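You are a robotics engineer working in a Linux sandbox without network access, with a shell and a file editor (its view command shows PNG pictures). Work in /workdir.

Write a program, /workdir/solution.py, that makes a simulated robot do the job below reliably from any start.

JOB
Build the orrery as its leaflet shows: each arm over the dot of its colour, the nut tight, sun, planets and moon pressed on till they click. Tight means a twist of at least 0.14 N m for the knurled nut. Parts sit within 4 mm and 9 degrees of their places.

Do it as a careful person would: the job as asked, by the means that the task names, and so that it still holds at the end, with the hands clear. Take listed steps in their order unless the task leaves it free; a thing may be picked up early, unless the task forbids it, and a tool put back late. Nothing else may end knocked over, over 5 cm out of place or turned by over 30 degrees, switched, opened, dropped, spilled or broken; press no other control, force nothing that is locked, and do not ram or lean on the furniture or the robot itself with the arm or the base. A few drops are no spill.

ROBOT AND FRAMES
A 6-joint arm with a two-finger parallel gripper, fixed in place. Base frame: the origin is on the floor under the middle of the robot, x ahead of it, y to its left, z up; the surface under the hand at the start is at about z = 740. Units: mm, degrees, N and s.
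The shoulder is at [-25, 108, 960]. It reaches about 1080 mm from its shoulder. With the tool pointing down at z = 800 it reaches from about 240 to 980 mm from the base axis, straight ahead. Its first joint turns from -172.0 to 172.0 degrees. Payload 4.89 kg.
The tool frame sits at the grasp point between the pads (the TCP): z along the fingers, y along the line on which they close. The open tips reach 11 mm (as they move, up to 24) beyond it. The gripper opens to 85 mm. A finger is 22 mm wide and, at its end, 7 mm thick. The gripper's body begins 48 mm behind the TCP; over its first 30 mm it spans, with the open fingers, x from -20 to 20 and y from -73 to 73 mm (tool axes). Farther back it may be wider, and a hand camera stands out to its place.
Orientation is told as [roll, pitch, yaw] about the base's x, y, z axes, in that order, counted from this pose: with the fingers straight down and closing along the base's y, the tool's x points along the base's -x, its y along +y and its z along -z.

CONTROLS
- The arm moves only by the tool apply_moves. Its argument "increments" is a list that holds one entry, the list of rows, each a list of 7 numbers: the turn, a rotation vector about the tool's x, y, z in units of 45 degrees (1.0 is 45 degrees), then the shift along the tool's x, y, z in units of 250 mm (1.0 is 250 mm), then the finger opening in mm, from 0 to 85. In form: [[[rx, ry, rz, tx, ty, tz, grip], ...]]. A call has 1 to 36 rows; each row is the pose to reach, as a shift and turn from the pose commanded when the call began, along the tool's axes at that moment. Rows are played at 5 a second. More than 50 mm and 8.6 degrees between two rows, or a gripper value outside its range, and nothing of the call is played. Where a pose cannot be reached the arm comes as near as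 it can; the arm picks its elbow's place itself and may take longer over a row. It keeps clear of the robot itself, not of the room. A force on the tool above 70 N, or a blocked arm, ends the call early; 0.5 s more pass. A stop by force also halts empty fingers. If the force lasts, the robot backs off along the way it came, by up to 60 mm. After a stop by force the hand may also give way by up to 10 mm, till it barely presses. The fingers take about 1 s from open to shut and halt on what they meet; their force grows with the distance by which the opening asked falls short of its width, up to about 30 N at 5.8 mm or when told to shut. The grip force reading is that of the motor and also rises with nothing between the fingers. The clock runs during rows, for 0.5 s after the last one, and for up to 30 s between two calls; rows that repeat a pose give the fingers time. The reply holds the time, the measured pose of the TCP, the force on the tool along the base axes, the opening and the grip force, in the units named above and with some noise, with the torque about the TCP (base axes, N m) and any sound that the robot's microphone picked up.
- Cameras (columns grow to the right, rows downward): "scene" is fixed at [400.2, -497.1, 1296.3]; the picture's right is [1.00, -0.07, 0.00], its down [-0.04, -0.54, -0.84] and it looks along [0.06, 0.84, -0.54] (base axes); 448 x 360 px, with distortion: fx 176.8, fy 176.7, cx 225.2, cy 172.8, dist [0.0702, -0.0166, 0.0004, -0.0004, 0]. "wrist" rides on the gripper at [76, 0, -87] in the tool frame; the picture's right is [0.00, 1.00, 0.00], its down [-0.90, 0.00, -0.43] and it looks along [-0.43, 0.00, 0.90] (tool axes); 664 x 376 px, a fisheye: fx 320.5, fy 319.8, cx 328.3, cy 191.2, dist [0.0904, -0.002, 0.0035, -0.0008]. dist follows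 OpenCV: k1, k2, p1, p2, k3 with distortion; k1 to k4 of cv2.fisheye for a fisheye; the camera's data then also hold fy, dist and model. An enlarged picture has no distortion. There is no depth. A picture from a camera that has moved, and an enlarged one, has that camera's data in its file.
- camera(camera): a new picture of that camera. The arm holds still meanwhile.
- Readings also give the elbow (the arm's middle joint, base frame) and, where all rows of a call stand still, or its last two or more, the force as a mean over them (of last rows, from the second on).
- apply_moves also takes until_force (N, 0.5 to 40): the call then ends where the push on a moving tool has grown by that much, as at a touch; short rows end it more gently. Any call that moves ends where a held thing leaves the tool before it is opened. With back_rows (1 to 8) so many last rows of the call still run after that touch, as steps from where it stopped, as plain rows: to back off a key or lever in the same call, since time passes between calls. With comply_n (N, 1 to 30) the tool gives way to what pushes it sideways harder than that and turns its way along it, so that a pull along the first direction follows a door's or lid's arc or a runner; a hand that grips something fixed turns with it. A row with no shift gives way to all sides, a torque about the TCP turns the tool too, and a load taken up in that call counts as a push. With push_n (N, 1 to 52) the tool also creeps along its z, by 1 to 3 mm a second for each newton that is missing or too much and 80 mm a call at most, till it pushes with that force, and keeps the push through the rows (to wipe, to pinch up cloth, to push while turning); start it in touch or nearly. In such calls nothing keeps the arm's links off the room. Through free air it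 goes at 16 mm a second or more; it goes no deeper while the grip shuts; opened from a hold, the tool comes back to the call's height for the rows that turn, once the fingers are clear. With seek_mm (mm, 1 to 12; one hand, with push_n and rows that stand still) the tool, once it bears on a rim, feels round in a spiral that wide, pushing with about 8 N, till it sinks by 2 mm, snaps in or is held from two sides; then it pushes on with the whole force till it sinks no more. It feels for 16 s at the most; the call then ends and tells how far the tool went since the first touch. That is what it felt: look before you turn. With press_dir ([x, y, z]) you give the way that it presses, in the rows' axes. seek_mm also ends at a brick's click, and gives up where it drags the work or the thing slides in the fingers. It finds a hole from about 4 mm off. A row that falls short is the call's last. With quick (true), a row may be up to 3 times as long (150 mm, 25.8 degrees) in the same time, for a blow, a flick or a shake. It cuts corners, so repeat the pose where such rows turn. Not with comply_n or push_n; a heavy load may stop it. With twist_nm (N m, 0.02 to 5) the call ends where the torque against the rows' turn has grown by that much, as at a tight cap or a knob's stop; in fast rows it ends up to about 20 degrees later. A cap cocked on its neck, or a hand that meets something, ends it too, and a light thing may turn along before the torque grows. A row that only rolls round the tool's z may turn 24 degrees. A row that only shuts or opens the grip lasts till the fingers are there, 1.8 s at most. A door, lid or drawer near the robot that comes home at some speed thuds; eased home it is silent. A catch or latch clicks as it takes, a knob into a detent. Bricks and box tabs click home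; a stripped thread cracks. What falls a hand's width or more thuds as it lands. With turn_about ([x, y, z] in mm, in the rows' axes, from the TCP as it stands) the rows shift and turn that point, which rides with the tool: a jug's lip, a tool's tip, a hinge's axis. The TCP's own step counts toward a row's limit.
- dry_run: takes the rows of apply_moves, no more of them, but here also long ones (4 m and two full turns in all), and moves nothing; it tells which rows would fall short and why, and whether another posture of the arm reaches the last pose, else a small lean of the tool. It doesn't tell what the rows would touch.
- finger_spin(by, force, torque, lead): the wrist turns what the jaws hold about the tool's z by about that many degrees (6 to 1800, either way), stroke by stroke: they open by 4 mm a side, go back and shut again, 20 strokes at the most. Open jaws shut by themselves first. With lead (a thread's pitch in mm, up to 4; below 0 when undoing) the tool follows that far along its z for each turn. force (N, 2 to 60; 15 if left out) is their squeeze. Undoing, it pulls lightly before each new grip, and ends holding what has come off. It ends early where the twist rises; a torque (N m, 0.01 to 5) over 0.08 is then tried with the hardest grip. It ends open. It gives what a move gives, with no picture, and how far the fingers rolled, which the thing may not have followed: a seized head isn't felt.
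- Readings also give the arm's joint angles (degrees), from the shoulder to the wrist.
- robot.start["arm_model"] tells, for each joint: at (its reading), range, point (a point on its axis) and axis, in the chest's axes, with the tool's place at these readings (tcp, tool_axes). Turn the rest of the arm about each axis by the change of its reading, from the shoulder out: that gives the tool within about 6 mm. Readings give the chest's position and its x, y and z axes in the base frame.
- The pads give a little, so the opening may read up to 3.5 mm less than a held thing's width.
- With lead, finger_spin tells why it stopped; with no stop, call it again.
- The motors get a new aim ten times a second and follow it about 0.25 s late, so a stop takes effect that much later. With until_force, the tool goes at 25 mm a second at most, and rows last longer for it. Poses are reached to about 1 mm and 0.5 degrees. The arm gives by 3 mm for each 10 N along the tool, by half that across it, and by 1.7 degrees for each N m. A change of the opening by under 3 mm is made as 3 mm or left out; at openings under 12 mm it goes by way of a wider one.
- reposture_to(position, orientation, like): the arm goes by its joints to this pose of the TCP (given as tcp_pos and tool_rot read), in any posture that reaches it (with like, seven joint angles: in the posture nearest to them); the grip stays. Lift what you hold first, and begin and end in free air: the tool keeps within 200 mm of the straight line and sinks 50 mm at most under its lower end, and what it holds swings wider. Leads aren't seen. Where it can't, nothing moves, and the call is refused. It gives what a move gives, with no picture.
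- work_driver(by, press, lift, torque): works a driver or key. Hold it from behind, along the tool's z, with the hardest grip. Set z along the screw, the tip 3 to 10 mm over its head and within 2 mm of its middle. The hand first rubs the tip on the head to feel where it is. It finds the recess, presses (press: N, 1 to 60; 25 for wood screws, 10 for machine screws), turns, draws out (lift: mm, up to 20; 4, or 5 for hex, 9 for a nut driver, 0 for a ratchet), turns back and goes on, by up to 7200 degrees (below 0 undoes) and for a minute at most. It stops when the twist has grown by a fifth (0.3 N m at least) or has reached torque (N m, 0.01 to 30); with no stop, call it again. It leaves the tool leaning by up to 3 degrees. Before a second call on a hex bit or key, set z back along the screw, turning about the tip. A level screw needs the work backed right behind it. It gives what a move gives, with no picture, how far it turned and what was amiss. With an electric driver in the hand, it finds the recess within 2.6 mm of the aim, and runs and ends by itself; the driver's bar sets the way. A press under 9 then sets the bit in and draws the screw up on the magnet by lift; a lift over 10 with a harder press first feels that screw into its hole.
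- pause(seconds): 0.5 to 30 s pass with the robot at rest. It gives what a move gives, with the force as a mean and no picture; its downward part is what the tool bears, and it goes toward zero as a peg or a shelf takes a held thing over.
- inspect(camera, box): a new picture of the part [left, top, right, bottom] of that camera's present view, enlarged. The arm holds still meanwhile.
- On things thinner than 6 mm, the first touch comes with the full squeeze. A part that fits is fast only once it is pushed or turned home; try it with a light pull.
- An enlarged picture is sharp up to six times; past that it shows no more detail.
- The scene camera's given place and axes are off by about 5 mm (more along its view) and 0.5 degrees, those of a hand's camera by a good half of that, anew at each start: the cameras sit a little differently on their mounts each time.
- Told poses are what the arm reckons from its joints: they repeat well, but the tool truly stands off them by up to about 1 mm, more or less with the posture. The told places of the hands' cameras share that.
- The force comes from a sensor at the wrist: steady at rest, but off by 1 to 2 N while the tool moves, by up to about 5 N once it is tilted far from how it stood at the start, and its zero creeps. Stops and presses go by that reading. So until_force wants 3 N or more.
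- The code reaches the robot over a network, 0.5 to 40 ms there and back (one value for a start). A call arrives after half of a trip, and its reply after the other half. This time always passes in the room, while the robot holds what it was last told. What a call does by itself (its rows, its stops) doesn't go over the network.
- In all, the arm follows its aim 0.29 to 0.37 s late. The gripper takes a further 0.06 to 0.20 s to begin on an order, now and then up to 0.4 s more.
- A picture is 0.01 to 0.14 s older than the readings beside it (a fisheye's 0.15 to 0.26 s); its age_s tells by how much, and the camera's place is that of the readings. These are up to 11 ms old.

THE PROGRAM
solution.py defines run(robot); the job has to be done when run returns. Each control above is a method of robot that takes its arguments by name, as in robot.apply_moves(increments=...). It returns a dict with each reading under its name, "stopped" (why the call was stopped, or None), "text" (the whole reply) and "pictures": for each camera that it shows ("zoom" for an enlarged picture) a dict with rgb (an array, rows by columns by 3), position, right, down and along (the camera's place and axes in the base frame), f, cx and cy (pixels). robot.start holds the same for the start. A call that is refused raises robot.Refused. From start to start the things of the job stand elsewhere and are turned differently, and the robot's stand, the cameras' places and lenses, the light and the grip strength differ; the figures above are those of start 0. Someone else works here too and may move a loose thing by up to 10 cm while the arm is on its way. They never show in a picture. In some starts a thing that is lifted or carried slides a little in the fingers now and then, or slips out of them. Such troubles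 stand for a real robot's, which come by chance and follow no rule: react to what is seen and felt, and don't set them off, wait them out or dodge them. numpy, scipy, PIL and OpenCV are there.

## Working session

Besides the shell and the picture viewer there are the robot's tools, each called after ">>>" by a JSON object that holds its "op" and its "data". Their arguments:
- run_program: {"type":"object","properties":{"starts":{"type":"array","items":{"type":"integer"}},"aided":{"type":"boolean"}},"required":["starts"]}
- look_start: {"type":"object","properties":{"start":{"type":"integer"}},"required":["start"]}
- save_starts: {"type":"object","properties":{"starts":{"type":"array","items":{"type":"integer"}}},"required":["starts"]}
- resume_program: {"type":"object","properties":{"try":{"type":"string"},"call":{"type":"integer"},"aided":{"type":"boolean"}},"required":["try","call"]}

Start 0 reads:
time_s: 0.0
tcp_pos: [440.6, 471.2, 1100.6]
tool_rot: [0.0, 0.0, 0.1]
ft_force: [0.0, 0.0, 0.0]
wrist_torque: [0.0, 0.0, 0.0]
grip_width: 85.0
gripper_force: 0.1
joint angles: [38.3, 13.6, 0.0, 80.9, 94.5, 90.0, 38.2]
elbow: [133.9, 66.9, 1373.1]
chest position: [-0.0, 0.0, 959.9]
chest axes: [[1.0, 0.0002, 0.0], [-0.0002, 1.0, 0.0], [0.0, 0.0, 1.0]]
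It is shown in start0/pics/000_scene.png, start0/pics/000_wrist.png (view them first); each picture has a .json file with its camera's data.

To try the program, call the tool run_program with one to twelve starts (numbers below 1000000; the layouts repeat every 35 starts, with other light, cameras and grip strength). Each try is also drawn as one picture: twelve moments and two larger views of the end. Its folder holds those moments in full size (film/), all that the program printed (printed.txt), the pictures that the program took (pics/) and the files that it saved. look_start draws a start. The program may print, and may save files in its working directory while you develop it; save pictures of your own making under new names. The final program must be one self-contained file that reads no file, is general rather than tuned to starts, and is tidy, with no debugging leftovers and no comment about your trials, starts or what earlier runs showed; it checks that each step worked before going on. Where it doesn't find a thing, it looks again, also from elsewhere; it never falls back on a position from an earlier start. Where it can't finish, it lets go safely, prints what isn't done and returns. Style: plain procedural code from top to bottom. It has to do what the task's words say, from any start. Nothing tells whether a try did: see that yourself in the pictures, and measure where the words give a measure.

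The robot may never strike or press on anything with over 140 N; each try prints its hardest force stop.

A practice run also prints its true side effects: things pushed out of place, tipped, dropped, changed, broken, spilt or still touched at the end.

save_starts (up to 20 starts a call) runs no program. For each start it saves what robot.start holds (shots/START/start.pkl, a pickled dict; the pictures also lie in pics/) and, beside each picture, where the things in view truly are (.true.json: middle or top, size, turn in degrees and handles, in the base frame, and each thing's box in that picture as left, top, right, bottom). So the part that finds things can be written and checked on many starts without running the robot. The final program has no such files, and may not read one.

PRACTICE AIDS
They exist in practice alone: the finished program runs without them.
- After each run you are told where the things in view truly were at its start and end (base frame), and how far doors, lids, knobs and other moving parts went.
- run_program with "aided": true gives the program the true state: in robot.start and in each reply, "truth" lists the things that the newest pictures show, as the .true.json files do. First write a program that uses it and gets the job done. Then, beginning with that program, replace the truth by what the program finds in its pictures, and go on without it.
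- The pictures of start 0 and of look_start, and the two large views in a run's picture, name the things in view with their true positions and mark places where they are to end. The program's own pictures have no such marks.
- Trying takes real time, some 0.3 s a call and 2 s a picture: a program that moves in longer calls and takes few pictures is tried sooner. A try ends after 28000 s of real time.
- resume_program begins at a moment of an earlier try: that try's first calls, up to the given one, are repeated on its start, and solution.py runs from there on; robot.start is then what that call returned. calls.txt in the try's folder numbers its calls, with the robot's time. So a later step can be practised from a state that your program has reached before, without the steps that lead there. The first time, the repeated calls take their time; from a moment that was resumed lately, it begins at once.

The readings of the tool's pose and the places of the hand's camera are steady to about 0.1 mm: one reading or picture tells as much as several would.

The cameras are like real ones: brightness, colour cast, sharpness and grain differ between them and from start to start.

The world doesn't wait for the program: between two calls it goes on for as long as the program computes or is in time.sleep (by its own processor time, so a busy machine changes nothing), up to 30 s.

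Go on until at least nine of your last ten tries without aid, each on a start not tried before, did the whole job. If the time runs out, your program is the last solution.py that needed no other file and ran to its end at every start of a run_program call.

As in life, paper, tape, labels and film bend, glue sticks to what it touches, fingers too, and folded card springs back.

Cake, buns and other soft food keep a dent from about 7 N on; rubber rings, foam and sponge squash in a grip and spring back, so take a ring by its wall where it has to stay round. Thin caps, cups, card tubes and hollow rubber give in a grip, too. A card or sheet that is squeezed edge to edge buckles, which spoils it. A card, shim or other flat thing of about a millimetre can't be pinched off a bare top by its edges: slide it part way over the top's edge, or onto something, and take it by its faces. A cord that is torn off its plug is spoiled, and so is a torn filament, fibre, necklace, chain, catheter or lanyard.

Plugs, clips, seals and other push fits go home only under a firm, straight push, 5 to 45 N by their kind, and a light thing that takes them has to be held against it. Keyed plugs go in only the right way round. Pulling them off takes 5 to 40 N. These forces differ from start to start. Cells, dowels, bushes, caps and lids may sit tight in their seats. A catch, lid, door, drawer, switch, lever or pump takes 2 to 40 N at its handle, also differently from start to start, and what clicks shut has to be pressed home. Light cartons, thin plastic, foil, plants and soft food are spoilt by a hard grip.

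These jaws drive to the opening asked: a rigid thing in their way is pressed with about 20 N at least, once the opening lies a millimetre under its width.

```bash
cd /workdir; ls -laR . | head -50; cat start0/pics/*.json; nproc; python3 -V
```

```text
.:
total 16
drwxr-xr-x  4 agent agent 4096 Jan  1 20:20 .
drwxr-xr-x 22 root  root  4096 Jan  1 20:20 ..
drwxr-xr-x  2 agent agent 4096 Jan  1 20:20 pics
drwxr-xr-x  3 agent agent 4096 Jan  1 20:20 start0

./pics:
total 8
drwxr-xr-x 2 agent agent 4096 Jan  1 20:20 .
drwxr-xr-x 4 agent agent 4096 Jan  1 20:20 ..

./start0:
total 12
drwxr-xr-x 3 agent agent 4096 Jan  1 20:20 .
drwxr-xr-x 4 agent agent 4096 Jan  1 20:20 ..
drwxr-xr-x 2 agent agent 4096 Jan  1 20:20 pics

./start0/pics:
total 692
drwxr-xr-x 2 agent agent   4096 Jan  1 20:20 .
drwxr-xr-x 3 agent agent   4096 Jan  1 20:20 ..
-rw-r--r-- 1 agent agent    276 Jan  1  1970 000_scene.json
-rw-r--r-- 1 agent agent 305132 Jan  1  1970 000_scene.png
-rw-r--r-- 1 agent agent    267 Jan  1  1970 000_wrist.json
-rw-r--r-- 1 agent agent 380970 Jan  1  1970 000_wrist.png
{"position": [400.2, -497.1, 1296.3], "right": [0.9974, -0.0723, 0.0], "down": [-0.0391, -0.5401, -0.8407], "along": [0.0608, 0.8385, -0.5415], "f": 176.8, "cx": 225.2, "cy": 172.8, "fy": 176.7, "dist": [0.0702, -0.0166, 0.0004, -0.0004, 0], "model": "radial", "age_s": 0.085}{"position": [365.5, 470.7, 1188.2], "right": [-0.001, 1.0, -0.0005], "down": [0.9032, 0.0011, 0.4291], "along": [0.4291, -0.0, -0.9032], "f": 320.5, "cx": 328.3, "cy": 191.2, "fy": 319.8, "dist": [0.0904, -0.002, 0.0035, -0.0008], "model": "fisheye", "age_s": 0.223}2
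Python 3.13.15
```

View /workdir/start0/pics/000_scene.png

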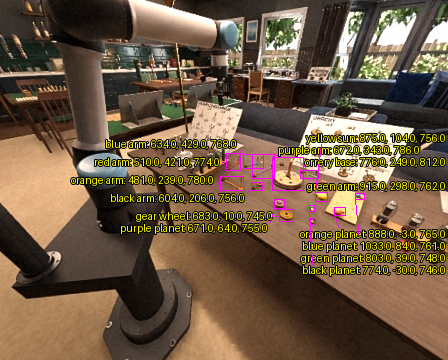

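View /workdir/start0/pics/000_wrist.png

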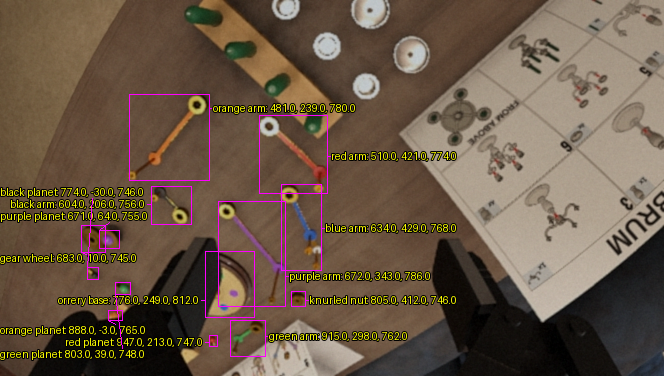

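>>> {"op": "save_starts", "data": {"starts": [0,1,2,3,4,5,6,7,8,9,10,11,12,13,14,15,16,17,18,19]}}

```text
shots/0: start.pkl, pics/000_scene.true.json, pics/000_wrist.true.json
shots/1: start.pkl, pics/000_scene.true.json, pics/000_wrist.true.json
shots/2: start.pkl, pics/000_scene.true.json, pics/000_wrist.true.json
shots/3: start.pkl, pics/000_scene.true.json, pics/000_wrist.true.json
shots/4: start.pkl, pics/000_scene.true.json, pics/000_wrist.true.json
shots/5: start.pkl, pics/000_scene.true.json, pics/000_wrist.true.json
shots/6: start.pkl, pics/000_scene.true.json, pics/000_wrist.true.json
shots/7: start.pkl, pics/000_scene.true.json, pics/000_wrist.true.json
shots/8: start.pkl, pics/000_scene.true.json, pics/000_wrist.true.json
shots/9: start.pkl, pics/000_scene.true.json, pics/000_wrist.true.json
shots/10: start.pkl, pics/000_scene.true.json, pics/000_wrist.true.json
shots/11: start.pkl, pics/000_scene.true.json, pics/000_wrist.true.json
shots/12: start.pkl, pics/000_scene.true.json, pics/000_wrist.true.json
shots/13: start.pkl, pics/000_scene.true.json, pics/000_wrist.true.json
shots/14: start.pkl, pics/000_scene.true.json, pics/000_wrist.true.json
shots/15: start.pkl, pics/000_scene.true.json, pics/000_wrist.true.json
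shots/16: start.pkl, pics/000_scene.true.json, pics/000_wrist.true.json
shots/17: start.pkl, pics/000_scene.true.json, pics/000_wrist.true.json
shots/18: start.pkl, pics/000_scene.true.json, pics/000_wrist.true.json
shots/19: start.pkl, pics/000_scene.true.json, pics/000_wrist.true.json
```

>>> {"op": "look_start", "data": {"start": 1}}

```text
time_s: 0.0
tcp_pos: [331.0, 509.9, 1038.7]
tool_rot: [0.0, 0.0, 0.0]
ft_force: [0.0, 0.0, 0.0]
wrist_torque: [0.0, 0.0, 0.0]
grip_width: 85.2
gripper_force: 0.1
joint angles: [48.6, 11.1, 0.0, 93.1, 104.2, 90.0, 48.5]
elbow: [108.9, 66.1, 1377.0]
chest position: [0.2, -0.1, 960.0]
chest axes: [[1.0, 0.0002, 0.0], [-0.0002, 1.0, 0.0], [0.0, 0.0, 1.0]]
pictures: runs/002_start1/pics/000_scene.png, runs/002_start1/pics/000_wrist.png
```

```bash
cd /workdir; ls -R shots/0 runs; python3 -c "
import json,pickle
for c in ['scene','wrist']:
    d=json.load(open(f'shots/0/pics/000_{c}.true.json'))
    print(type(d))
    for x in (d if isinstance(d,list) else d.items()): print(x)
s=pickle.load(open('shots/0/start.pkl','rb'))
for k,v in s.items():
    if k!='pictures': print(k,v)
    else:
        for c,p in v.items(): print(c,{a:(b if a!='rgb' else b.shape) for a,b in p.items()})
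"
```

```text
runs:
002_start1

runs/002_start1:
pics

runs/002_start1/pics:
000_scene.json
000_scene.png
000_wrist.json
000_wrist.png

shots/0:
pics
start.pkl

shots/0/pics:
000_scene.json
000_scene.png
000_scene.true.json
000_wrist.json
000_wrist.png
000_wrist.true.json
<class 'dict'>
('time_s', 0.0)
('things', [{'name': 'orrery base', 'centre': [776.0, 249.0, 812.0], 'size': [156.0, 156.0, 145.0], 'yaw': -34.0, 'tilt': 0, 'foot_top_z': [740.0, 885.0], 'box': [272, 157, 303, 190]}, {'name': 'gear wheel', 'centre': [683.0, 10.0, 745.0], 'size': [54.0, 54.0, 10.0], 'yaw': -117.0, 'tilt': 0, 'foot_top_z': [740.0, 750.0], 'box': [279, 209, 293, 221]}, {'name': 'purple arm', 'centre': [672.0, 343.0, 786.0], 'size': [166.0, 26.0, 92.0], 'yaw': 32.0, 'tilt': 0, 'foot_top_z': [740.0, 832.0], 'box': [252, 154, 274, 178]}, {'name': 'orange arm', 'centre': [481.0, 239.0, 780.0], 'size': [146.0, 26.0, 80.0], 'yaw': -47.0, 'tilt': 0, 'foot_top_z': [740.0, 820.0], 'box': [220, 176, 243, 190]}, {'name': 'red arm', 'centre': [510.0, 421.0, 774.0], 'size': [126.0, 26.0, 68.0], 'yaw': 44.0, 'tilt': 0, 'foot_top_z': [740.0, 808.0], 'box': [226, 153, 240, 170]}, {'name': 'blue arm', 'centre': [634.0, 429.0, 768.0], 'size': [136.0, 26.0, 56.0], 'yaw': 21.0, 'tilt': 0, 'foot_top_z': [740.0, 796.0], 'box': [243, 154, 263, 168]}, {'name': 'green arm', 'centre': [915.0, 298.0, 762.0], 'size': [92.0, 26.0, 43.0], 'yaw': -45.0, 'tilt': 0, 'foot_top_z': [740.0, 783.0], 'box': [300, 170, 318, 178]}, {'name': 'black arm', 'centre': [604.0, 206.0, 756.0], 'size': [76.0, 26.0, 31.0], 'yaw': -142.0, 'tilt': 0, 'foot_top_z': [740.0, 771.0], 'box': [251, 182, 262, 190]}, {'name': 'purple planet', 'centre': [671.0, 64.0, 755.0], 'size': [40.0, 39.0, 31.0], 'yaw': 78.0, 'tilt': 0, 'foot_top_z': [740.0, 771.0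], 'box': [274, 199, 284, 208]}, {'name': 'orange planet', 'centre': [888.0, -3.0, 765.0], 'size': [30.0, 29.0, 39.0], 'yaw': -91.0, 'tilt': 77, 'foot_top_z': [747.0, 783.0], 'box': [334, 207, 345, 215]}, {'name': 'red planet', 'centre': [947.0, 213.0, 747.0], 'size': [16.0, 15.0, 25.0], 'yaw': -102.0, 'tilt': 82, 'foot_top_z': [738.0, 756.0]}, {'name': 'blue planet', 'centre': [1033.0, 84.0, 761.0], 'size': [21.0, 20.0, 30.0], 'yaw': -141.0, 'tilt': 76, 'foot_top_z': [747.0, 774.0], 'box': [355, 193, 364, 199]}, {'name': 'green planet', 'centre': [803.0, 39.0, 748.0], 'size': [20.0, 19.0, 29.0], 'yaw': 170.0, 'tilt': 78, 'foot_top_z': [736.0, 761.0], 'box': [309, 205, 314, 211]}, {'name': 'black planet', 'centre': [774.0, -30.0, 746.0], 'size': [14.0, 13.0, 23.0], 'yaw': 139.0, 'tilt': 85, 'foot_top_z': [739.0, 754.0], 'box': [310, 218, 315, 224]}, {'name': 'knurled nut', 'centre': [805.0, 412.0, 746.0], 'size': [27.0, 27.0, 12.0], 'yaw': 7.0, 'tilt': 0, 'foot_top_z': [740.0, 752.0]}, {'name': 'yellow sun', 'centre': [875.0, 104.0, 756.0], 'size': [36.0, 34.0, 45.0], 'yaw': 30.0, 'tilt': 77, 'foot_top_z': [734.0, 777.0], 'box': [315, 192, 327, 201]}])
<class 'dict'>
('time_s', 0.0)
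('things', [{'name': 'orrery base', 'centre': [776.0, 249.0, 812.0], 'size': [156.0, 156.0, 145.0], 'yaw': -34.0, 'tilt': 0, 'foot_top_z': [740.0, 885.0], 'box': [205, 251, 254, 317]}, {'name': 'gear wheel', 'centre': [683.0, 10.0, 745.0], 'size': [54.0, 54.0, 10.0], 'yaw': -117.0, 'tilt': 0, 'foot_top_z': [740.0, 750.0], 'box': [81, 225, 105, 252]}, {'name': 'purple arm', 'centre': [672.0, 343.0, 786.0], 'size': [166.0, 26.0, 92.0], 'yaw': 32.0, 'tilt': 0, 'foot_top_z': [740.0, 832.0], 'box': [218, 201, 285, 306]}, {'name': 'orange arm', 'centre': [481.0, 239.0, 780.0], 'size': [146.0, 26.0, 80.0], 'yaw': -47.0, 'tilt': 0, 'foot_top_z': [740.0, 820.0], 'box': [129, 94, 209, 180]}, {'name': 'red arm', 'centre': [510.0, 421.0, 774.0], 'size': [126.0, 26.0, 68.0], 'yaw': 44.0, 'tilt': 0, 'foot_top_z': [740.0, 808.0], 'box': [259, 115, 327, 193]}, {'name': 'blue arm', 'centre': [634.0, 429.0, 768.0], 'size': [136.0, 26.0, 56.0], 'yaw': 21.0, 'tilt': 0, 'foot_top_z': [740.0, 796.0], 'box': [281, 184, 321, 270]}, {'name': 'green arm', 'centre': [915.0, 298.0, 762.0], 'size': [92.0, 26.0, 43.0], 'yaw': -45.0, 'tilt': 0, 'foot_top_z': [740.0, 783.0], 'box': [230, 320, 265, 356]}, {'name': 'black arm', 'centre': [604.0, 206.0, 756.0], 'size': [76.0, 26.0, 31.0], 'yaw': -142.0, 'tilt': 0, 'foot_top_z': [740.0, 771.0], 'box': [151, 186, 191, 224]}, {'name': 'purple planet', 'centre': [671.0, 64.0, 755.0], 'size': [40.0, 39.0, 31.0], 'yaw': 78.0, 'tilt': 0, 'foot_top_z': [740.0, 771.0], 'box': [99, 230, 119, 248]}, {'name': 'orange planet', 'centre': [888.0, -3.0, 765.0], 'size': [30.0, 29.0, 39.0], 'yaw': -91.0, 'tilt': 77, 'foot_top_z': [747.0, 783.0], 'box': [108, 310, 122, 320]}, {'name': 'red planet', 'centre': [947.0, 213.0, 747.0], 'size': [16.0, 15.0, 25.0], 'yaw': -102.0,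 'tilt': 82, 'foot_top_z': [738.0, 756.0], 'box': [209, 335, 217, 346]}, {'name': 'blue planet', 'centre': [1033.0, 84.0, 761.0], 'size': [21.0, 20.0, 30.0], 'yaw': -141.0, 'tilt': 76, 'foot_top_z': [747.0, 774.0]}, {'name': 'green planet', 'centre': [803.0, 39.0, 748.0], 'size': [20.0, 19.0, 29.0], 'yaw': 170.0, 'tilt': 78, 'foot_top_z': [736.0, 761.0], 'box': [115, 282, 130, 294]}, {'name': 'black planet', 'centre': [774.0, -30.0, 746.0], 'size': [14.0, 13.0, 23.0], 'yaw': 139.0, 'tilt': 85, 'foot_top_z': [739.0, 754.0], 'box': [87, 267, 98, 279]}, {'name': 'knurled nut', 'centre': [805.0, 412.0, 746.0], 'size': [27.0, 27.0, 12.0], 'yaw': 7.0, 'tilt': 0, 'foot_top_z': [740.0, 752.0], 'box': [291, 291, 305, 306]}, {'name': 'yellow sun', 'centre': [875.0, 104.0, 756.0], 'size': [36.0, 34.0, 45.0], 'yaw': 30.0, 'tilt': 77, 'foot_top_z': [734.0, 777.0]}])
stopped None
text time_s: 0.0
tcp_pos: [440.6, 471.2, 1100.6]
tool_rot: [0.0, 0.0, 0.1]
ft_force: [0.0, 0.0, 0.0]
wrist_torque: [0.0, 0.0, 0.0]
grip_width: 85.0
gripper_force: 0.1
joint angles: [38.3, 13.6, 0.0, 80.9, 94.5, 90.0, 38.2]
elbow: [133.9, 66.9, 1373.1]
chest position: [-0.0, 0.0, 959.9]
chest axes: [[1.0, 0.0002, 0.0], [-0.0002, 1.0, 0.0], [0.0, 0.0, 1.0]]
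time_s 0.0
tcp_pos [440.6, 471.2, 1100.6]
tool_rot [0.0, 0.0, 0.1]
ft_force [0.0, 0.0, 0.0]
wrist_torque [0.0, 0.0, 0.0]
grip_width 85.0
gripper_force 0.1
joint angles [38.3, 13.6, 0.0, 80.9, 94.5, 90.0, 38.2]
elbow [133.9, 66.9, 1373.1]
chest position [-0.0, 0.0, 959.9]
chest axes [[1.0, 0.0002, 0.0], [-0.0002, 1.0, 0.0], [0.0, 0.0, 1.0]]
scene {'position': array([ 400.2, -497.1, 1296.3]), 'right': array([ 0.9974, -0.0723,  0.    ]), 'down': array([-0.0391, -0.5401, -0.8407]), 'along': array([ 0.0608,  0.8385, -0.5415]), 'f': 176.8, 'cx': 225.2, 'cy': 172.8, 'fy': 176.7, 'dist': array([ 0.0702, -0.0166,  0.0004, -0.0004,  0.    ]), 'model': 'radial', 'age_s': 0.085, 'rgb': (360, 448, 3)}
wrist {'position': array([ 365.5,  470.7, 1188.2]), 'right': array([-1.e-03,  1.e+00, -5.e-04]), 'down': array([0.9032, 0.0011, 0.4291]), 'along': array([ 0.4291, -0.    , -0.9032]), 'f': 320.5, 'cx': 328.3, 'cy': 191.2, 'fy': 319.8, 'dist': array([ 0.0904, -0.002 ,  0.0035, -0.0008]), 'model': 'fisheye', 'age_s': 0.223, 'rgb': (376, 664, 3)}
arm_model {'at': [38.27, 13.6, 0.0, 80.85, 94.46, 89.99, 38.2], 'range': [[-170.0, 170.0], [-95.0, 112.0], [0.0, 0.0], [2.0, 164.0], [-66.0, 273.0], [-170.0, 170.0], [-175.0, 175.0]], 'point': [[60.0, 0.0, 0.0], [-25.5, 108.3, 0.0], [-25.5, 108.3, 0.0], [134.1, 67.4, 413.1], [440.9, 309.5, 382.6], [362.3, 409.2, 382.6], [440.8, 471.1, 282.7]], 'axis': [[0.0, 0.0, 1.0], [-0.6194, 0.7851, 0.0], [0.0, 0.0, 0.0], [-0.6194, 0.7851, 0.0], [0.6194, -0.7851, 0.0], [-0.7851, -0.6194, -0.0001], [-0.0001, 0.0002, -1.0]], 'slides': [False, False, False, False, False, False, False], 'tcp': [440.8, 471.1, 140.6], 'tool_axes': [[-1.0, -0.0013, 0.0001], [-0.0013, 1.0, 0.0002], [-0.0001, 0.0002, -1.0]]}
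```

View /workdir/runs/002_start1/pics/000_scene.png

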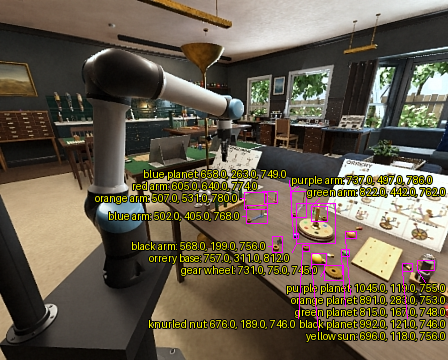

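View /workdir/runs/002_start1/pics/000_wrist.png

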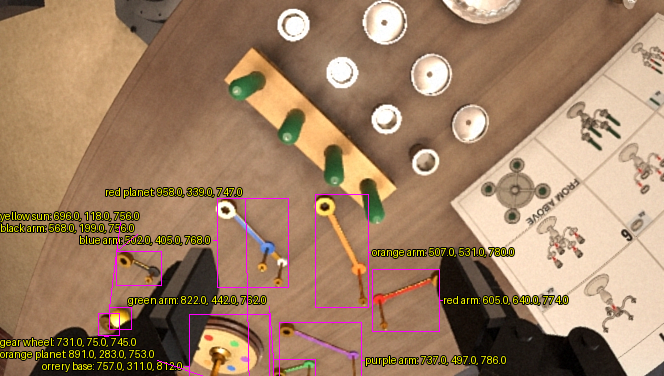

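>>> {"op": "save_starts", "data": {"starts": [20,21,22,23,24,25,26,27,28,29,30,31,32,33,34]}}

```text
shots/20: start.pkl, pics/000_scene.true.json, pics/000_wrist.true.json
shots/21: start.pkl, pics/000_scene.true.json, pics/000_wrist.true.json
shots/22: start.pkl, pics/000_scene.true.json, pics/000_wrist.true.json
shots/23: start.pkl, pics/000_scene.true.json, pics/000_wrist.true.json
shots/24: start.pkl, pics/000_scene.true.json, pics/000_wrist.true.json
shots/25: start.pkl, pics/000_scene.true.json, pics/000_wrist.true.json
shots/26: start.pkl, pics/000_scene.true.json, pics/000_wrist.true.json
shots/27: start.pkl, pics/000_scene.true.json, pics/000_wrist.true.json
shots/28: start.pkl, pics/000_scene.true.json, pics/000_wrist.true.json
shots/29: start.pkl, pics/000_scene.true.json, pics/000_wrist.true.json
shots/30: start.pkl, pics/000_scene.true.json, pics/000_wrist.true.json
shots/31: start.pkl, pics/000_scene.true.json, pics/000_wrist.true.json
shots/32: start.pkl, pics/000_scene.true.json, pics/000_wrist.true.json
shots/33: start.pkl, pics/000_scene.true.json, pics/000_wrist.true.json
shots/34: start.pkl, pics/000_scene.true.json, pics/000_wrist.true.json
```

```bash
cd /workdir; cat > lib.py <<'E'
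import json,pickle,numpy as np
def truth(s):
    T={}
    for c in ['scene','wrist']:
        for t in json.load(open(f'/workdir/shots/{s}/pics/000_{c}.true.json'))['things']:
            T.setdefault(t['name'],t)
    return T
def start(s): return pickle.load(open(f'/workdir/shots/{s}/start.pkl','rb'))
E
python3 -c "
from lib import *
import os
for s in range(20):
    T=truth(s); S=start(s)
    print(s,S['tcp_pos'],S['tool_rot'],S['chest position'],S['pictures']['scene']['position'],S['pictures']['scene']['rgb'].shape,S['pictures']['wrist']['rgb'].shape,len(T))
    print('   ',' | '.join(f\"{n[:2]}{n.split()[1][:1]} {t['centre'][0]:.0f},{t['centre'][1]:.0f},{t['centre'][2]:.0f}\" for n,t in T.items()))
"
```

```text
0 [440.6, 471.2, 1100.6] [0.0, 0.0, 0.1] [-0.0, 0.0, 959.9] [ 400.2 -497.1 1296.3] (360, 448, 3) (376, 664, 3) 16
    orb 776,249,812 | gew 683,10,745 | pua 672,343,786 | ora 481,239,780 | rea 510,421,774 | bla 634,429,768 | gra 915,298,762 | bla 604,206,756 | pup 671,64,755 | orp 888,-3,765 | rep 947,213,747 | blp 1033,84,761 | grp 803,39,748 | blp 774,-30,746 | knn 805,412,746 | yes 875,104,756
1 [331.0, 509.9, 1038.7] [0.0, 0.0, 0.0] [0.2, -0.1, 960.0] [ 399.7 -496.6 1297.1] (360, 448, 3) (376, 664, 3) 16
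    orb 757,311,812 | gew 731,75,745 | pua 737,497,786 | ora 507,531,780 | rea 605,640,774 | bla 502,405,768 | gra 822,442,762 | bla 568,199,756 | pup 1045,119,755 | orp 891,283,753 | rep 958,339,747 | blp 658,263,749 | grp 815,167,748 | blp 992,121,746 | knn 676,189,746 | yes 696,118,756
2 [231.5, 421.5, 1042.7] [0.0, 0.0, 0.0] [0.1, 0.1, 960.0] [ 221.7 -497.3 1456.6] (360, 448, 3) (376, 664, 3) 14
    orb 615,311,812 | gew 684,187,745 | pua 540,120,786 | ora 406,564,780 | rea 370,382,774 | bla 484,413,768 | gra 581,510,762 | bla 444,212,756 | pup 948,185,755 | orp 760,120,765 | blp 677,433,749 | knn 578,-50,746 | yes 688,179,765 | grc 191,474,795
3 [578.8, 256.8, 1082.6] [0.0, 0.0, 0.0] [-0.1, -0.1, 960.0] [  51.8  648.5 1455.6] (360, 448, 3) (376, 664, 3) 16
    orb 637,283,812 | gew 686,-115,745 | pua 524,403,786 | ora 442,460,780 | rea 429,570,774 | bla 443,236,768 | gra 724,456,762 | bla 789,335,756 | pup 581,155,755 | orp 637,-91,752 | rep 743,-56,747 | blp 927,115,749 | whm 831,255,746 | blp 720,366,746 | knn 586,513,746 | yes 707,229,758
4 [378.2, 314.9, 1016.8] [0.0, 0.0, 0.0] [0.0, 0.0, 960.0] [  51.7 -498.3 1455.7] (360, 448, 3) (376, 664, 3) 16
    orb 719,260,812 | gew 753,-107,745 | pua 543,168,786 | ora 449,410,780 | rea 619,345,774 | bla 455,308,768 | gra 608,459,762 | bla 529,32,756 | pup 841,82,767 | orp 742,37,753 | rep 613,59,747 | blp 806,367,749 | whm 850,307,746 | blp 833,209,746 | knn 655,115,746 | yes 1043,87,756
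5 [239.6, 415.9, 1097.5] [-0.1, 0.1, 0.0] [0.1, -0.0, 960.0] [ 401.  -497.  1456.7] (360, 448, 3) (376, 664, 3) 16
    orb 656,392,812 | gew 632,93,745 | pua 546,262,786 | ora 436,385,780 | rea 417,554,774 | bla 528,534,768 | gra 614,666,762 | bla 708,570,756 | pup 713,203,755 | orp 1002,224,753 | rep 797,316,747 | whm 870,146,746 | grp 911,240,760 | knn 879,397,746 | yes 748,481,756 | grc 219,502,795
6 [570.2, 86.1, 1044.5] [0.0, 0.0, 0.0] [0.0, -0.1, 959.9] [ 401.2  498.9 1455.2] (360, 448, 3) (376, 664, 3) 16
    orb 754,292,812 | gew 1027,14,745 | pua 496,283,786 | ora 439,408,780 | rea 439,492,774 | bla 519,389,768 | gra 610,376,762 | bla 574,82,756 | pup 795,149,755 | orp 802,-70,753 | rep 621,158,747 | blp 923,247,749 | whm 951,189,746 | grp 882,216,748 | blp 567,268,746 | knn 678,431,746
7 [407.7, 394.9, 1071.7] [0.0, 0.0, 0.0] [-0.1, -0.1, 960.2] [  52.7  650.7 1296. ] (360, 448, 3) (376, 664, 3) 16
    orb 503,526,812 | gew 822,294,745 | pua 399,345,786 | ora 305,696,780 | rea 237,716,774 | bla 230,540,768 | gra 460,693,762 | bla 265,427,756 | pup 737,514,755 | orp 679,482,753 | rep 583,188,747 | blp 805,263,752 | whm 817,404,746 | grp 762,275,748 | blp 534,647,746 | knn 646,597,746
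8 [521.0, 206.2, 1079.4] [0.0, 0.0, 0.0] [0.0, 0.1, 960.0] [ 222.  -497.6 1296.6] (360, 448, 3) (376, 664, 3) 16
    orb 706,74,812 | gew 562,-94,745 | pua 496,195,786 | ora 748,379,780 | rea 701,439,774 | bla 782,312,768 | gra 734,206,762 | bla 552,6,756 | pup 611,-72,755 | orp 718,-154,765 | rep 765,-83,747 | blp 569,-225,749 | grp 896,-10,748 | knn 782,-45,746 | yes 891,-168,755 | grc 520,500,795
9 [617.0, 111.1, 1085.6] [0.0, 0.0, 0.0] [0.1, -0.1, 959.8] [  52.3  649.1 1455.7] (360, 448, 3) (376, 664, 3) 16
    orb 536,495,812 | gew 282,407,745 | pua 337,569,786 | ora 424,765,780 | rea 217,624,774 | bla 318,622,768 | gra 501,695,762 | bla 395,551,756 | pup 547,255,755 | orp 748,479,753 | rep 411,439,747 | blp 569,354,749 | whm 729,412,758 | grp 732,532,748 | blp 802,254,746 | knn 735,502,746
10 [245.4, 424.8, 1060.6] [0.0, -0.1, 0.1] [0.0, -0.1, 960.0] [  50.9 -647.2 1456.3] (360, 448, 3) (376, 664, 3) 14
    orb 696,334,812 | gew 628,68,745 | pua 689,522,786 | ora 451,460,780 | rea 372,308,774 | bla 505,393,768 | gra 605,580,762 | bla 817,399,756 | pup 848,284,755 | orp 790,248,753 | whm 586,71,751 | knn 542,221,746 | yes 788,87,768 | grc 219,431,795
11 [572.4, 26.0, 1004.2] [0.0, 0.0, 0.0] [0.0, -0.0, 960.1] [ 221.1 -498.2 1455.4] (360, 448, 3) (376, 664, 3) 16
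    orb 700,-297,812 | gew 442,-237,745 | pua 711,-58,786 | ora 775,69,780 | rea 1005,-197,774 | bla 911,-290,768 | gra 567,-148,762 | bla 814,-142,756 | pup 591,-363,755 | orp 510,-448,764 | rep 737,-518,747 | blp 784,-478,749 | whm 628,-589,746 | grp 534,-300,748 | blp 692,-489,746 | knn 826,-414,746
12 [573.8, 244.7, 1086.6] [0.0, 0.0, 0.0] [0.1, -0.0, 960.1] [ 401.8 -497.9 1296. ] (360, 448, 3) (376, 664, 3) 16
    orb 721,205,812 | gew 594,25,745 | pua 594,320,786 | ora 664,471,780 | rea 525,533,774 | bla 533,361,768 | gra 620,141,762 | bla 500,167,756 | pup 855,5,767 | orp 671,63,753 | rep 648,276,747 | blp 881,104,761 | whm 712,365,746 | grp 602,7,757 | blp 847,-97,746 | knn 870,210,746
13 [290.9, 457.9, 1094.0] [0.0, 0.0, 0.1] [0.1, 0.0, 960.1] [ 400.4 -497.1 1296.1] (360, 448, 3) (376, 664, 3) 16
    orb 698,267,812 | gew 759,151,745 | pua 580,386,786 | ora 485,481,780 | rea 464,174,774 | bla 558,439,768 | gra 523,256,762 | bla 636,96,756 | pup 760,115,758 | orp 978,62,753 | blp 790,402,749 | whm 855,232,746 | grp 803,29,748 | blp 880,384,746 | yes 602,171,756 | grc 297,438,795
14 [457.4, -5.5, 1011.9] [0.0, -0.1, 0.0] [-0.1, 0.1, 960.0] [ 401.6  499.2 1295.2] (360, 448, 3) (376, 664, 3) 16
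    orb 644,357,812 | gew 669,197,745 | pua 535,158,786 | ora 511,580,780 | rea 420,598,774 | bla 489,449,768 | gra 576,461,762 | bla 483,307,756 | pup 761,259,755 | orp 826,394,753 | blp 698,457,749 | whm 788,356,746 | grp 905,159,748 | blp 948,172,746 | knn 585,557,746 | yes 814,306,756
15 [628.4, -97.2, 1040.2] [-0.1, 0.0, 0.1] [0.1, -0.0, 960.0] [ 221.6 -647.1 1297. ] (360, 448, 3) (376, 664, 3) 16
    orb 764,231,812 | gew 643,-107,745 | pua 601,285,786 | ora 524,429,780 | rea 504,207,774 | bla 537,339,768 | gra 676,425,762 | bla 572,75,756 | pup 799,86,755 | orp 962,177,753 | rep 920,254,747 | blp 766,20,749 | knn 683,146,746 | yes 813,-68,756 | bib 943,-55,801 | smb 899,-105,750
16 [488.5, 330.4, 1016.0] [0.0, 0.0, 0.1] [-0.0, 0.1, 960.1] [  52.4  499.6 1295.7] (360, 448, 3) (376, 664, 3) 16
    orb 650,347,812 | gew 556,158,745 | pua 379,356,786 | ora 451,650,780 | rea 291,443,774 | bla 451,505,768 | gra 550,276,762 | bla 584,518,756 | pup 937,151,755 | orp 786,326,753 | rep 666,188,747 | blp 718,449,749 | grp 735,480,748 | blp 987,234,746 | knn 625,89,746 | yes 733,98,756
17 [381.9, -201.6, 1075.2] [0.0, 0.0, 0.1] [0.1, 0.1, 959.8] [ 221.8  497.9 1296.1] (360, 448, 3) (376, 664, 3) 16
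    orb 782,202,812 | gew 769,20,745 | pua 734,374,786 | ora 633,376,780 | rea 558,428,774 | bla 613,143,768 | gra 851,399,762 | bla 620,251,756 | pup 1060,178,755 | orp 905,140,753 | rep 719,43,747 | blp 1051,26,749 | grp 874,297,748 | blp 975,269,746 | knn 928,284,746 | yes 841,-10,756
18 [360.1, 252.6, 1001.8] [0.0, 0.1, 0.0] [0.1, -0.1, 960.0] [ 221.6  648.7 1455.4] (360, 448, 3) (376, 664, 3) 16
    orb 667,154,812 | gew 736,-22,745 | pua 595,297,786 | ora 529,351,780 | rea 416,432,774 | bla 392,237,768 | gra 546,520,762 | bla 482,173,756 | pup 838,295,755 | orp 881,159,766 | rep 764,351,747 | blp 922,135,761 | whm 893,263,746 | grp 933,59,748 | blp 820,219,746 | knn 733,403,746
19 [357.5, 516.9, 1032.2] [0.0, 0.0, 0.0] [0.1, 0.0, 959.9] [  51.9 -498.1 1456. ] (360, 448, 3) (376, 664, 3) 16
    orb 699,282,812 | gew 795,408,745 | pua 588,395,786 | ora 457,428,780 | rea 663,572,774 | bla 559,436,768 | gra 579,227,762 | bla 750,474,756 | pup 860,226,755 | orp 1000,249,753 | rep 833,397,747 | whm 872,292,746 | grp 696,93,748 | knn 649,82,746 | yes 985,81,756 | grc 382,523,795
```

```bash
cd /workdir; python3 -c "
from lib import *
import os
from collections import defaultdict
D=defaultdict(list)
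for s in range(35):
    T=truth(s); S=start(s)
    if s>=20:
        print(s,S['tcp_pos'],S['pictures']['scene']['position'],len(T))
        print('   ',' | '.join(f\"{n[:2]}{n.split()[-1][:1]} {t['centre'][0]:.0f},{t['centre'][1]:.0f},{t['centre'][2]:.0f}\" for n,t in T.items()))
    for n,t in T.items(): D[n].append((s,tuple(t['size']),t['tilt'],t['centre'][2], round(np.hypot(*t['centre'][:2]))))
for n,v in D.items():
    print(n,len(v),set(x[1] for x in v),sorted(set(x[2] for x in v)),sorted(set(x[3] for x in v)),min(x[4] for x in v),max(x[4] for x in v))
"
python3 -c "
import cv2,numpy as np
ims=[cv2.imread(f'/workdir/shots/{s}/pics/000_scene.png') for s in range(2,14)]
cv2.imwrite('/tmp/m.png',np.vstack([np.hstack(ims[i:i+4]) for i in (0,4,8)]))
ims=[cv2.imread(f'/workdir/shots/{s}/pics/000_wrist.png') for s in range(2,14)]
cv2.imwrite('/tmp/m2.png',np.vstack([np.hstack(ims[i:i+3]) for i in (0,3,6,9)]))
"
```

```text
20 [473.2, 199.8, 1070.8] [  50.5 -646.6 1457.4] 16
    orb 642,298,812 | gew 603,102,745 | pua 556,439,786 | ora 463,538,780 | rea 384,159,774 | bla 522,479,768 | gra 475,246,762 | bla 677,463,756 | pup 557,177,755 | orp 912,225,766 | rep 696,66,747 | blp 835,256,760 | whm 691,170,746 | grp 796,293,748 | blp 735,109,746 | knn 732,384,746
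21 [631.6, -118.7, 1007.0] [ 401.6  498.7 1295.4] 16
    orb 721,205,812 | gew 813,292,745 | pua 582,315,786 | ora 492,202,780 | rea 505,484,774 | bla 620,502,768 | gra 720,365,762 | bla 643,293,756 | pup 645,41,755 | orp 827,-65,753 | rep 835,342,749 | whm 861,136,746 | grp 746,35,748 | knn 747,-25,746 | yes 889,197,756 | smk 899,-105,750
22 [-67.5, 549.0, 1053.9] [ 398.9  649.4 1455. ] 16
    orb 486,642,812 | gew 294,465,745 | pua 286,950,786 | ora 108,800,780 | rea 310,759,774 | bla 166,746,768 | gra 374,565,762 | bla 279,584,756 | pup 635,446,755 | orp 635,570,753 | rep 562,501,759 | blp 428,344,749 | whm 430,486,746 | grp 713,532,748 | blp 375,484,746 | knn 749,482,746
23 [452.3, 301.1, 996.6] [  51.1 -647.5 1296.1] 16
    orb 650,276,812 | gew 523,113,745 | pua 442,245,786 | ora 430,500,780 | rea 503,630,774 | bla 557,359,768 | gra 625,454,762 | bla 787,225,756 | pup 654,79,755 | orp 894,241,753 | rep 541,152,747 | blp 619,155,749 | grp 761,364,748 | blp 815,345,746 | knn 736,158,746 | yes 793,131,767
24 [585.7, -157.8, 1097.2] [ 401.2  498.2 1455.4] 16
    orb 721,205,812 | gew 806,301,745 | pua 494,264,786 | ora 535,148,780 | rea 505,402,774 | bla 633,468,768 | gra 586,67,762 | bla 407,337,756 | pup 1005,8,755 | orp 707,-9,753 | blp 724,-47,749 | whm 917,216,746 | grp 800,-49,748 | blp 997,68,752 | knn 1054,48,746 | yes 796,283,764
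25 [347.0, 259.5, 1093.4] [ 222.2  648.2 1296.2] 16
    orb 686,240,812 | gew 981,50,745 | pua 690,453,786 | ora 506,435,780 | rea 362,364,774 | bla 493,290,768 | gra 548,82,762 | bla 615,361,756 | pup 755,40,767 | orp 849,152,764 | rep 802,298,747 | blp 730,-1,749 | whm 735,121,746 | grp 675,100,748 | blp 993,199,746 | knn 901,267,746
26 [556.7, -65.9, 1097.5] [ 220.2 -646.6 1457.2] 16
    orb 615,311,812 | gew 528,153,745 | pua 522,404,786 | ora 408,214,780 | rea 463,629,774 | bla 540,515,768 | gra 691,477,762 | bla 401,463,756 | pup 771,187,767 | orp 615,116,753 | rep 852,268,758 | blp 519,143,758 | whm 685,15,746 | grp 773,400,748 | blp 720,245,746 | knn 799,335,746
27 [203.4, 572.0, 1085.6] [ 220.8 -647.4 1456. ] 13
    orb 687,324,812 | gew 992,117,745 | pua 424,248,786 | ora 477,509,780 | rea 457,616,774 | bla 479,431,768 | gra 745,490,762 | bla 600,474,756 | pup 728,98,755 | orp 762,36,752 | grp 872,274,748 | yes 742,232,756 | grc 262,474,795
28 [517.6, 214.8, 1026.5] [ 220.6  648.4 1455.1] 16
    orb 652,357,812 | gew 699,517,745 | pua 515,462,786 | ora 424,529,780 | rea 494,676,774 | bla 515,550,768 | gra 542,212,762 | bla 442,289,756 | pup 798,387,755 | orp 711,192,753 | rep 884,214,759 | blp 958,184,749 | whm 537,416,746 | grp 719,271,748 | blp 667,131,746 | knn 1017,218,746
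29 [530.3, 216.8, 1073.7] [  52.1 -497.4 1297.4] 16
    orb 686,240,812 | gew 614,115,745 | pua 505,355,786 | ora 521,497,780 | rea 334,381,774 | bla 424,179,768 | gra 675,489,762 | bla 751,366,756 | pup 890,171,767 | orp 800,-30,753 | rep 802,188,759 | blp 731,1,749 | whm 592,62,746 | grp 798,282,748 | blp 881,255,746 | knn 549,192,746
30 [440.4, -104.3, 1015.3] [  52.5  498.6 1296.1] 13
    orb 712,418,812 | gew 701,77,745 | pua 519,517,786 | ora 396,486,780 | rea 556,347,774 | bla 594,676,768 | gra 700,607,762 | bla 578,216,756 | pup 772,293,755 | orp 860,481,753 | whm 582,146,746 | grp 833,102,748 | yes 989,199,756
31 [542.9, 137.3, 1044.8] [ 222.3  499.3 1295.7] 16
    orb 670,261,812 | gew 634,-69,745 | pua 460,233,786 | ora 292,305,780 | rea 469,643,774 | bla 444,437,768 | gra 614,426,762 | bla 582,366,756 | pup 612,117,755 | orp 721,49,753 | rep 929,81,747 | blp 961,183,749 | whm 706,118,746 | grp 750,400,748 | blp 514,277,746 | knn 918,242,746
32 [478.8, 278.0, 1052.1] [  52.6  649.2 1325.3] 16
    orb 606,316,812 | gew 490,131,745 | pua 465,450,786 | ora 376,298,780 | rea 367,627,774 | bla 446,572,768 | gra 591,504,762 | bla 493,235,756 | pup 938,137,755 | orp 692,54,755 | rep 496,150,756 | blp 706,243,749 | whm 596,177,746 | grp 623,86,748 | blp 830,283,746 | knn 650,59,746
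33 [491.2, -164.9, 1098.9] [  52.7  498.9 1296.3] 16
    orb 650,276,812 | gew 496,141,745 | pua 504,308,786 | ora 381,345,780 | rea 440,540,774 | bla 467,444,768 | gra 618,541,762 | bla 708,442,756 | pup 624,127,755 | orp 843,50,753 | rep 658,70,747 | blp 760,9,749 | whm 564,170,746 | grp 765,320,748 | blp 908,278,746 | knn 748,187,746
34 [392.8, 405.9, 1064.8] [ 400.  -646.8 1296.7] 16
    orb 721,205,812 | gew 531,297,745 | pua 664,391,786 | ora 524,524,780 | rea 397,244,774 | bla 609,486,768 | gra 860,271,762 | bla 536,185,756 | pup 733,-40,755 | orp 867,-75,753 | rep 732,63,747 | blp 595,89,749 | whm 679,-17,746 | grp 945,134,760 | blp 743,-117,746 | knn 1052,94,746
orrery base 35 {(156.0, 156.0, 145.0)} [0] [812.0] 683 826
gear wheel 35 {(54.0, 54.0, 10.0)} [0] [745.0] 495 1027
purple arm 35 {(166.0, 26.0, 92.0)} [0] [786.0] 491 992
orange arm 35 {(146.0, 26.0, 80.0)} [0] [780.0] 422 875
red arm 35 {(126.0, 26.0, 68.0)} [0] [774.0] 416 1024
blue arm 35 {(136.0, 26.0, 56.0)} [0] [768.0] 458 956
green arm 35 {(92.0, 26.0, 43.0)} [0] [762.0] 535 962
black arm 35 {(76.0, 26.0, 31.0)} [0] [756.0] 492 909
purple planet 35 {(40.0, 39.0, 31.0)} [0, 76] [755.0, 758.0, 767.0] 584 1075
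orange planet 35 {(30.0, 29.0, 39.0)} [67, 69, 77, 84, 85, 105] [752.0, 753.0, 755.0, 764.0, 765.0, 766.0] 626 1031
red planet 28 {(16.0, 15.0, 25.0)} [78, 82, 84, 85, 104] [747.0, 749.0, 756.0, 758.0, 759.0] 518 1016
blue planet 29 {(21.0, 20.0, 30.0)} [64, 76, 77, 78, 110] [749.0, 752.0, 758.0, 760.0, 761.0] 538 1051
green planet 30 {(20.0, 19.0, 29.0)} [78, 79, 80] [748.0, 757.0, 760.0] 602 954
black planet 26 {(14.0, 13.0, 23.0)} [0, 85, 87] [746.0, 752.0] 584 1014
knurled nut 32 {(27.0, 27.0, 12.0)} [0] [746.0] 580 1056
yellow sun 19 {(36.0, 34.0, 45.0)} [64, 70, 77, 80, 105] [755.0, 756.0, 758.0, 764.0, 765.0, 767.0, 768.0] 626 1047
green candle 7 {(20.0, 19.0, 100.0)} [0] [795.0] 483 721
white moon 26 {(12.0, 11.0, 21.0)} [0, 88, 90] [746.0, 751.0, 758.0] 589 970
big black valve 1 {(39.0, 39.0, 109.0)} [0] [801.0] 945 945
small black knob 2 {(25.0, 24.0, 20.0)} [0] [750.0] 905 905
```

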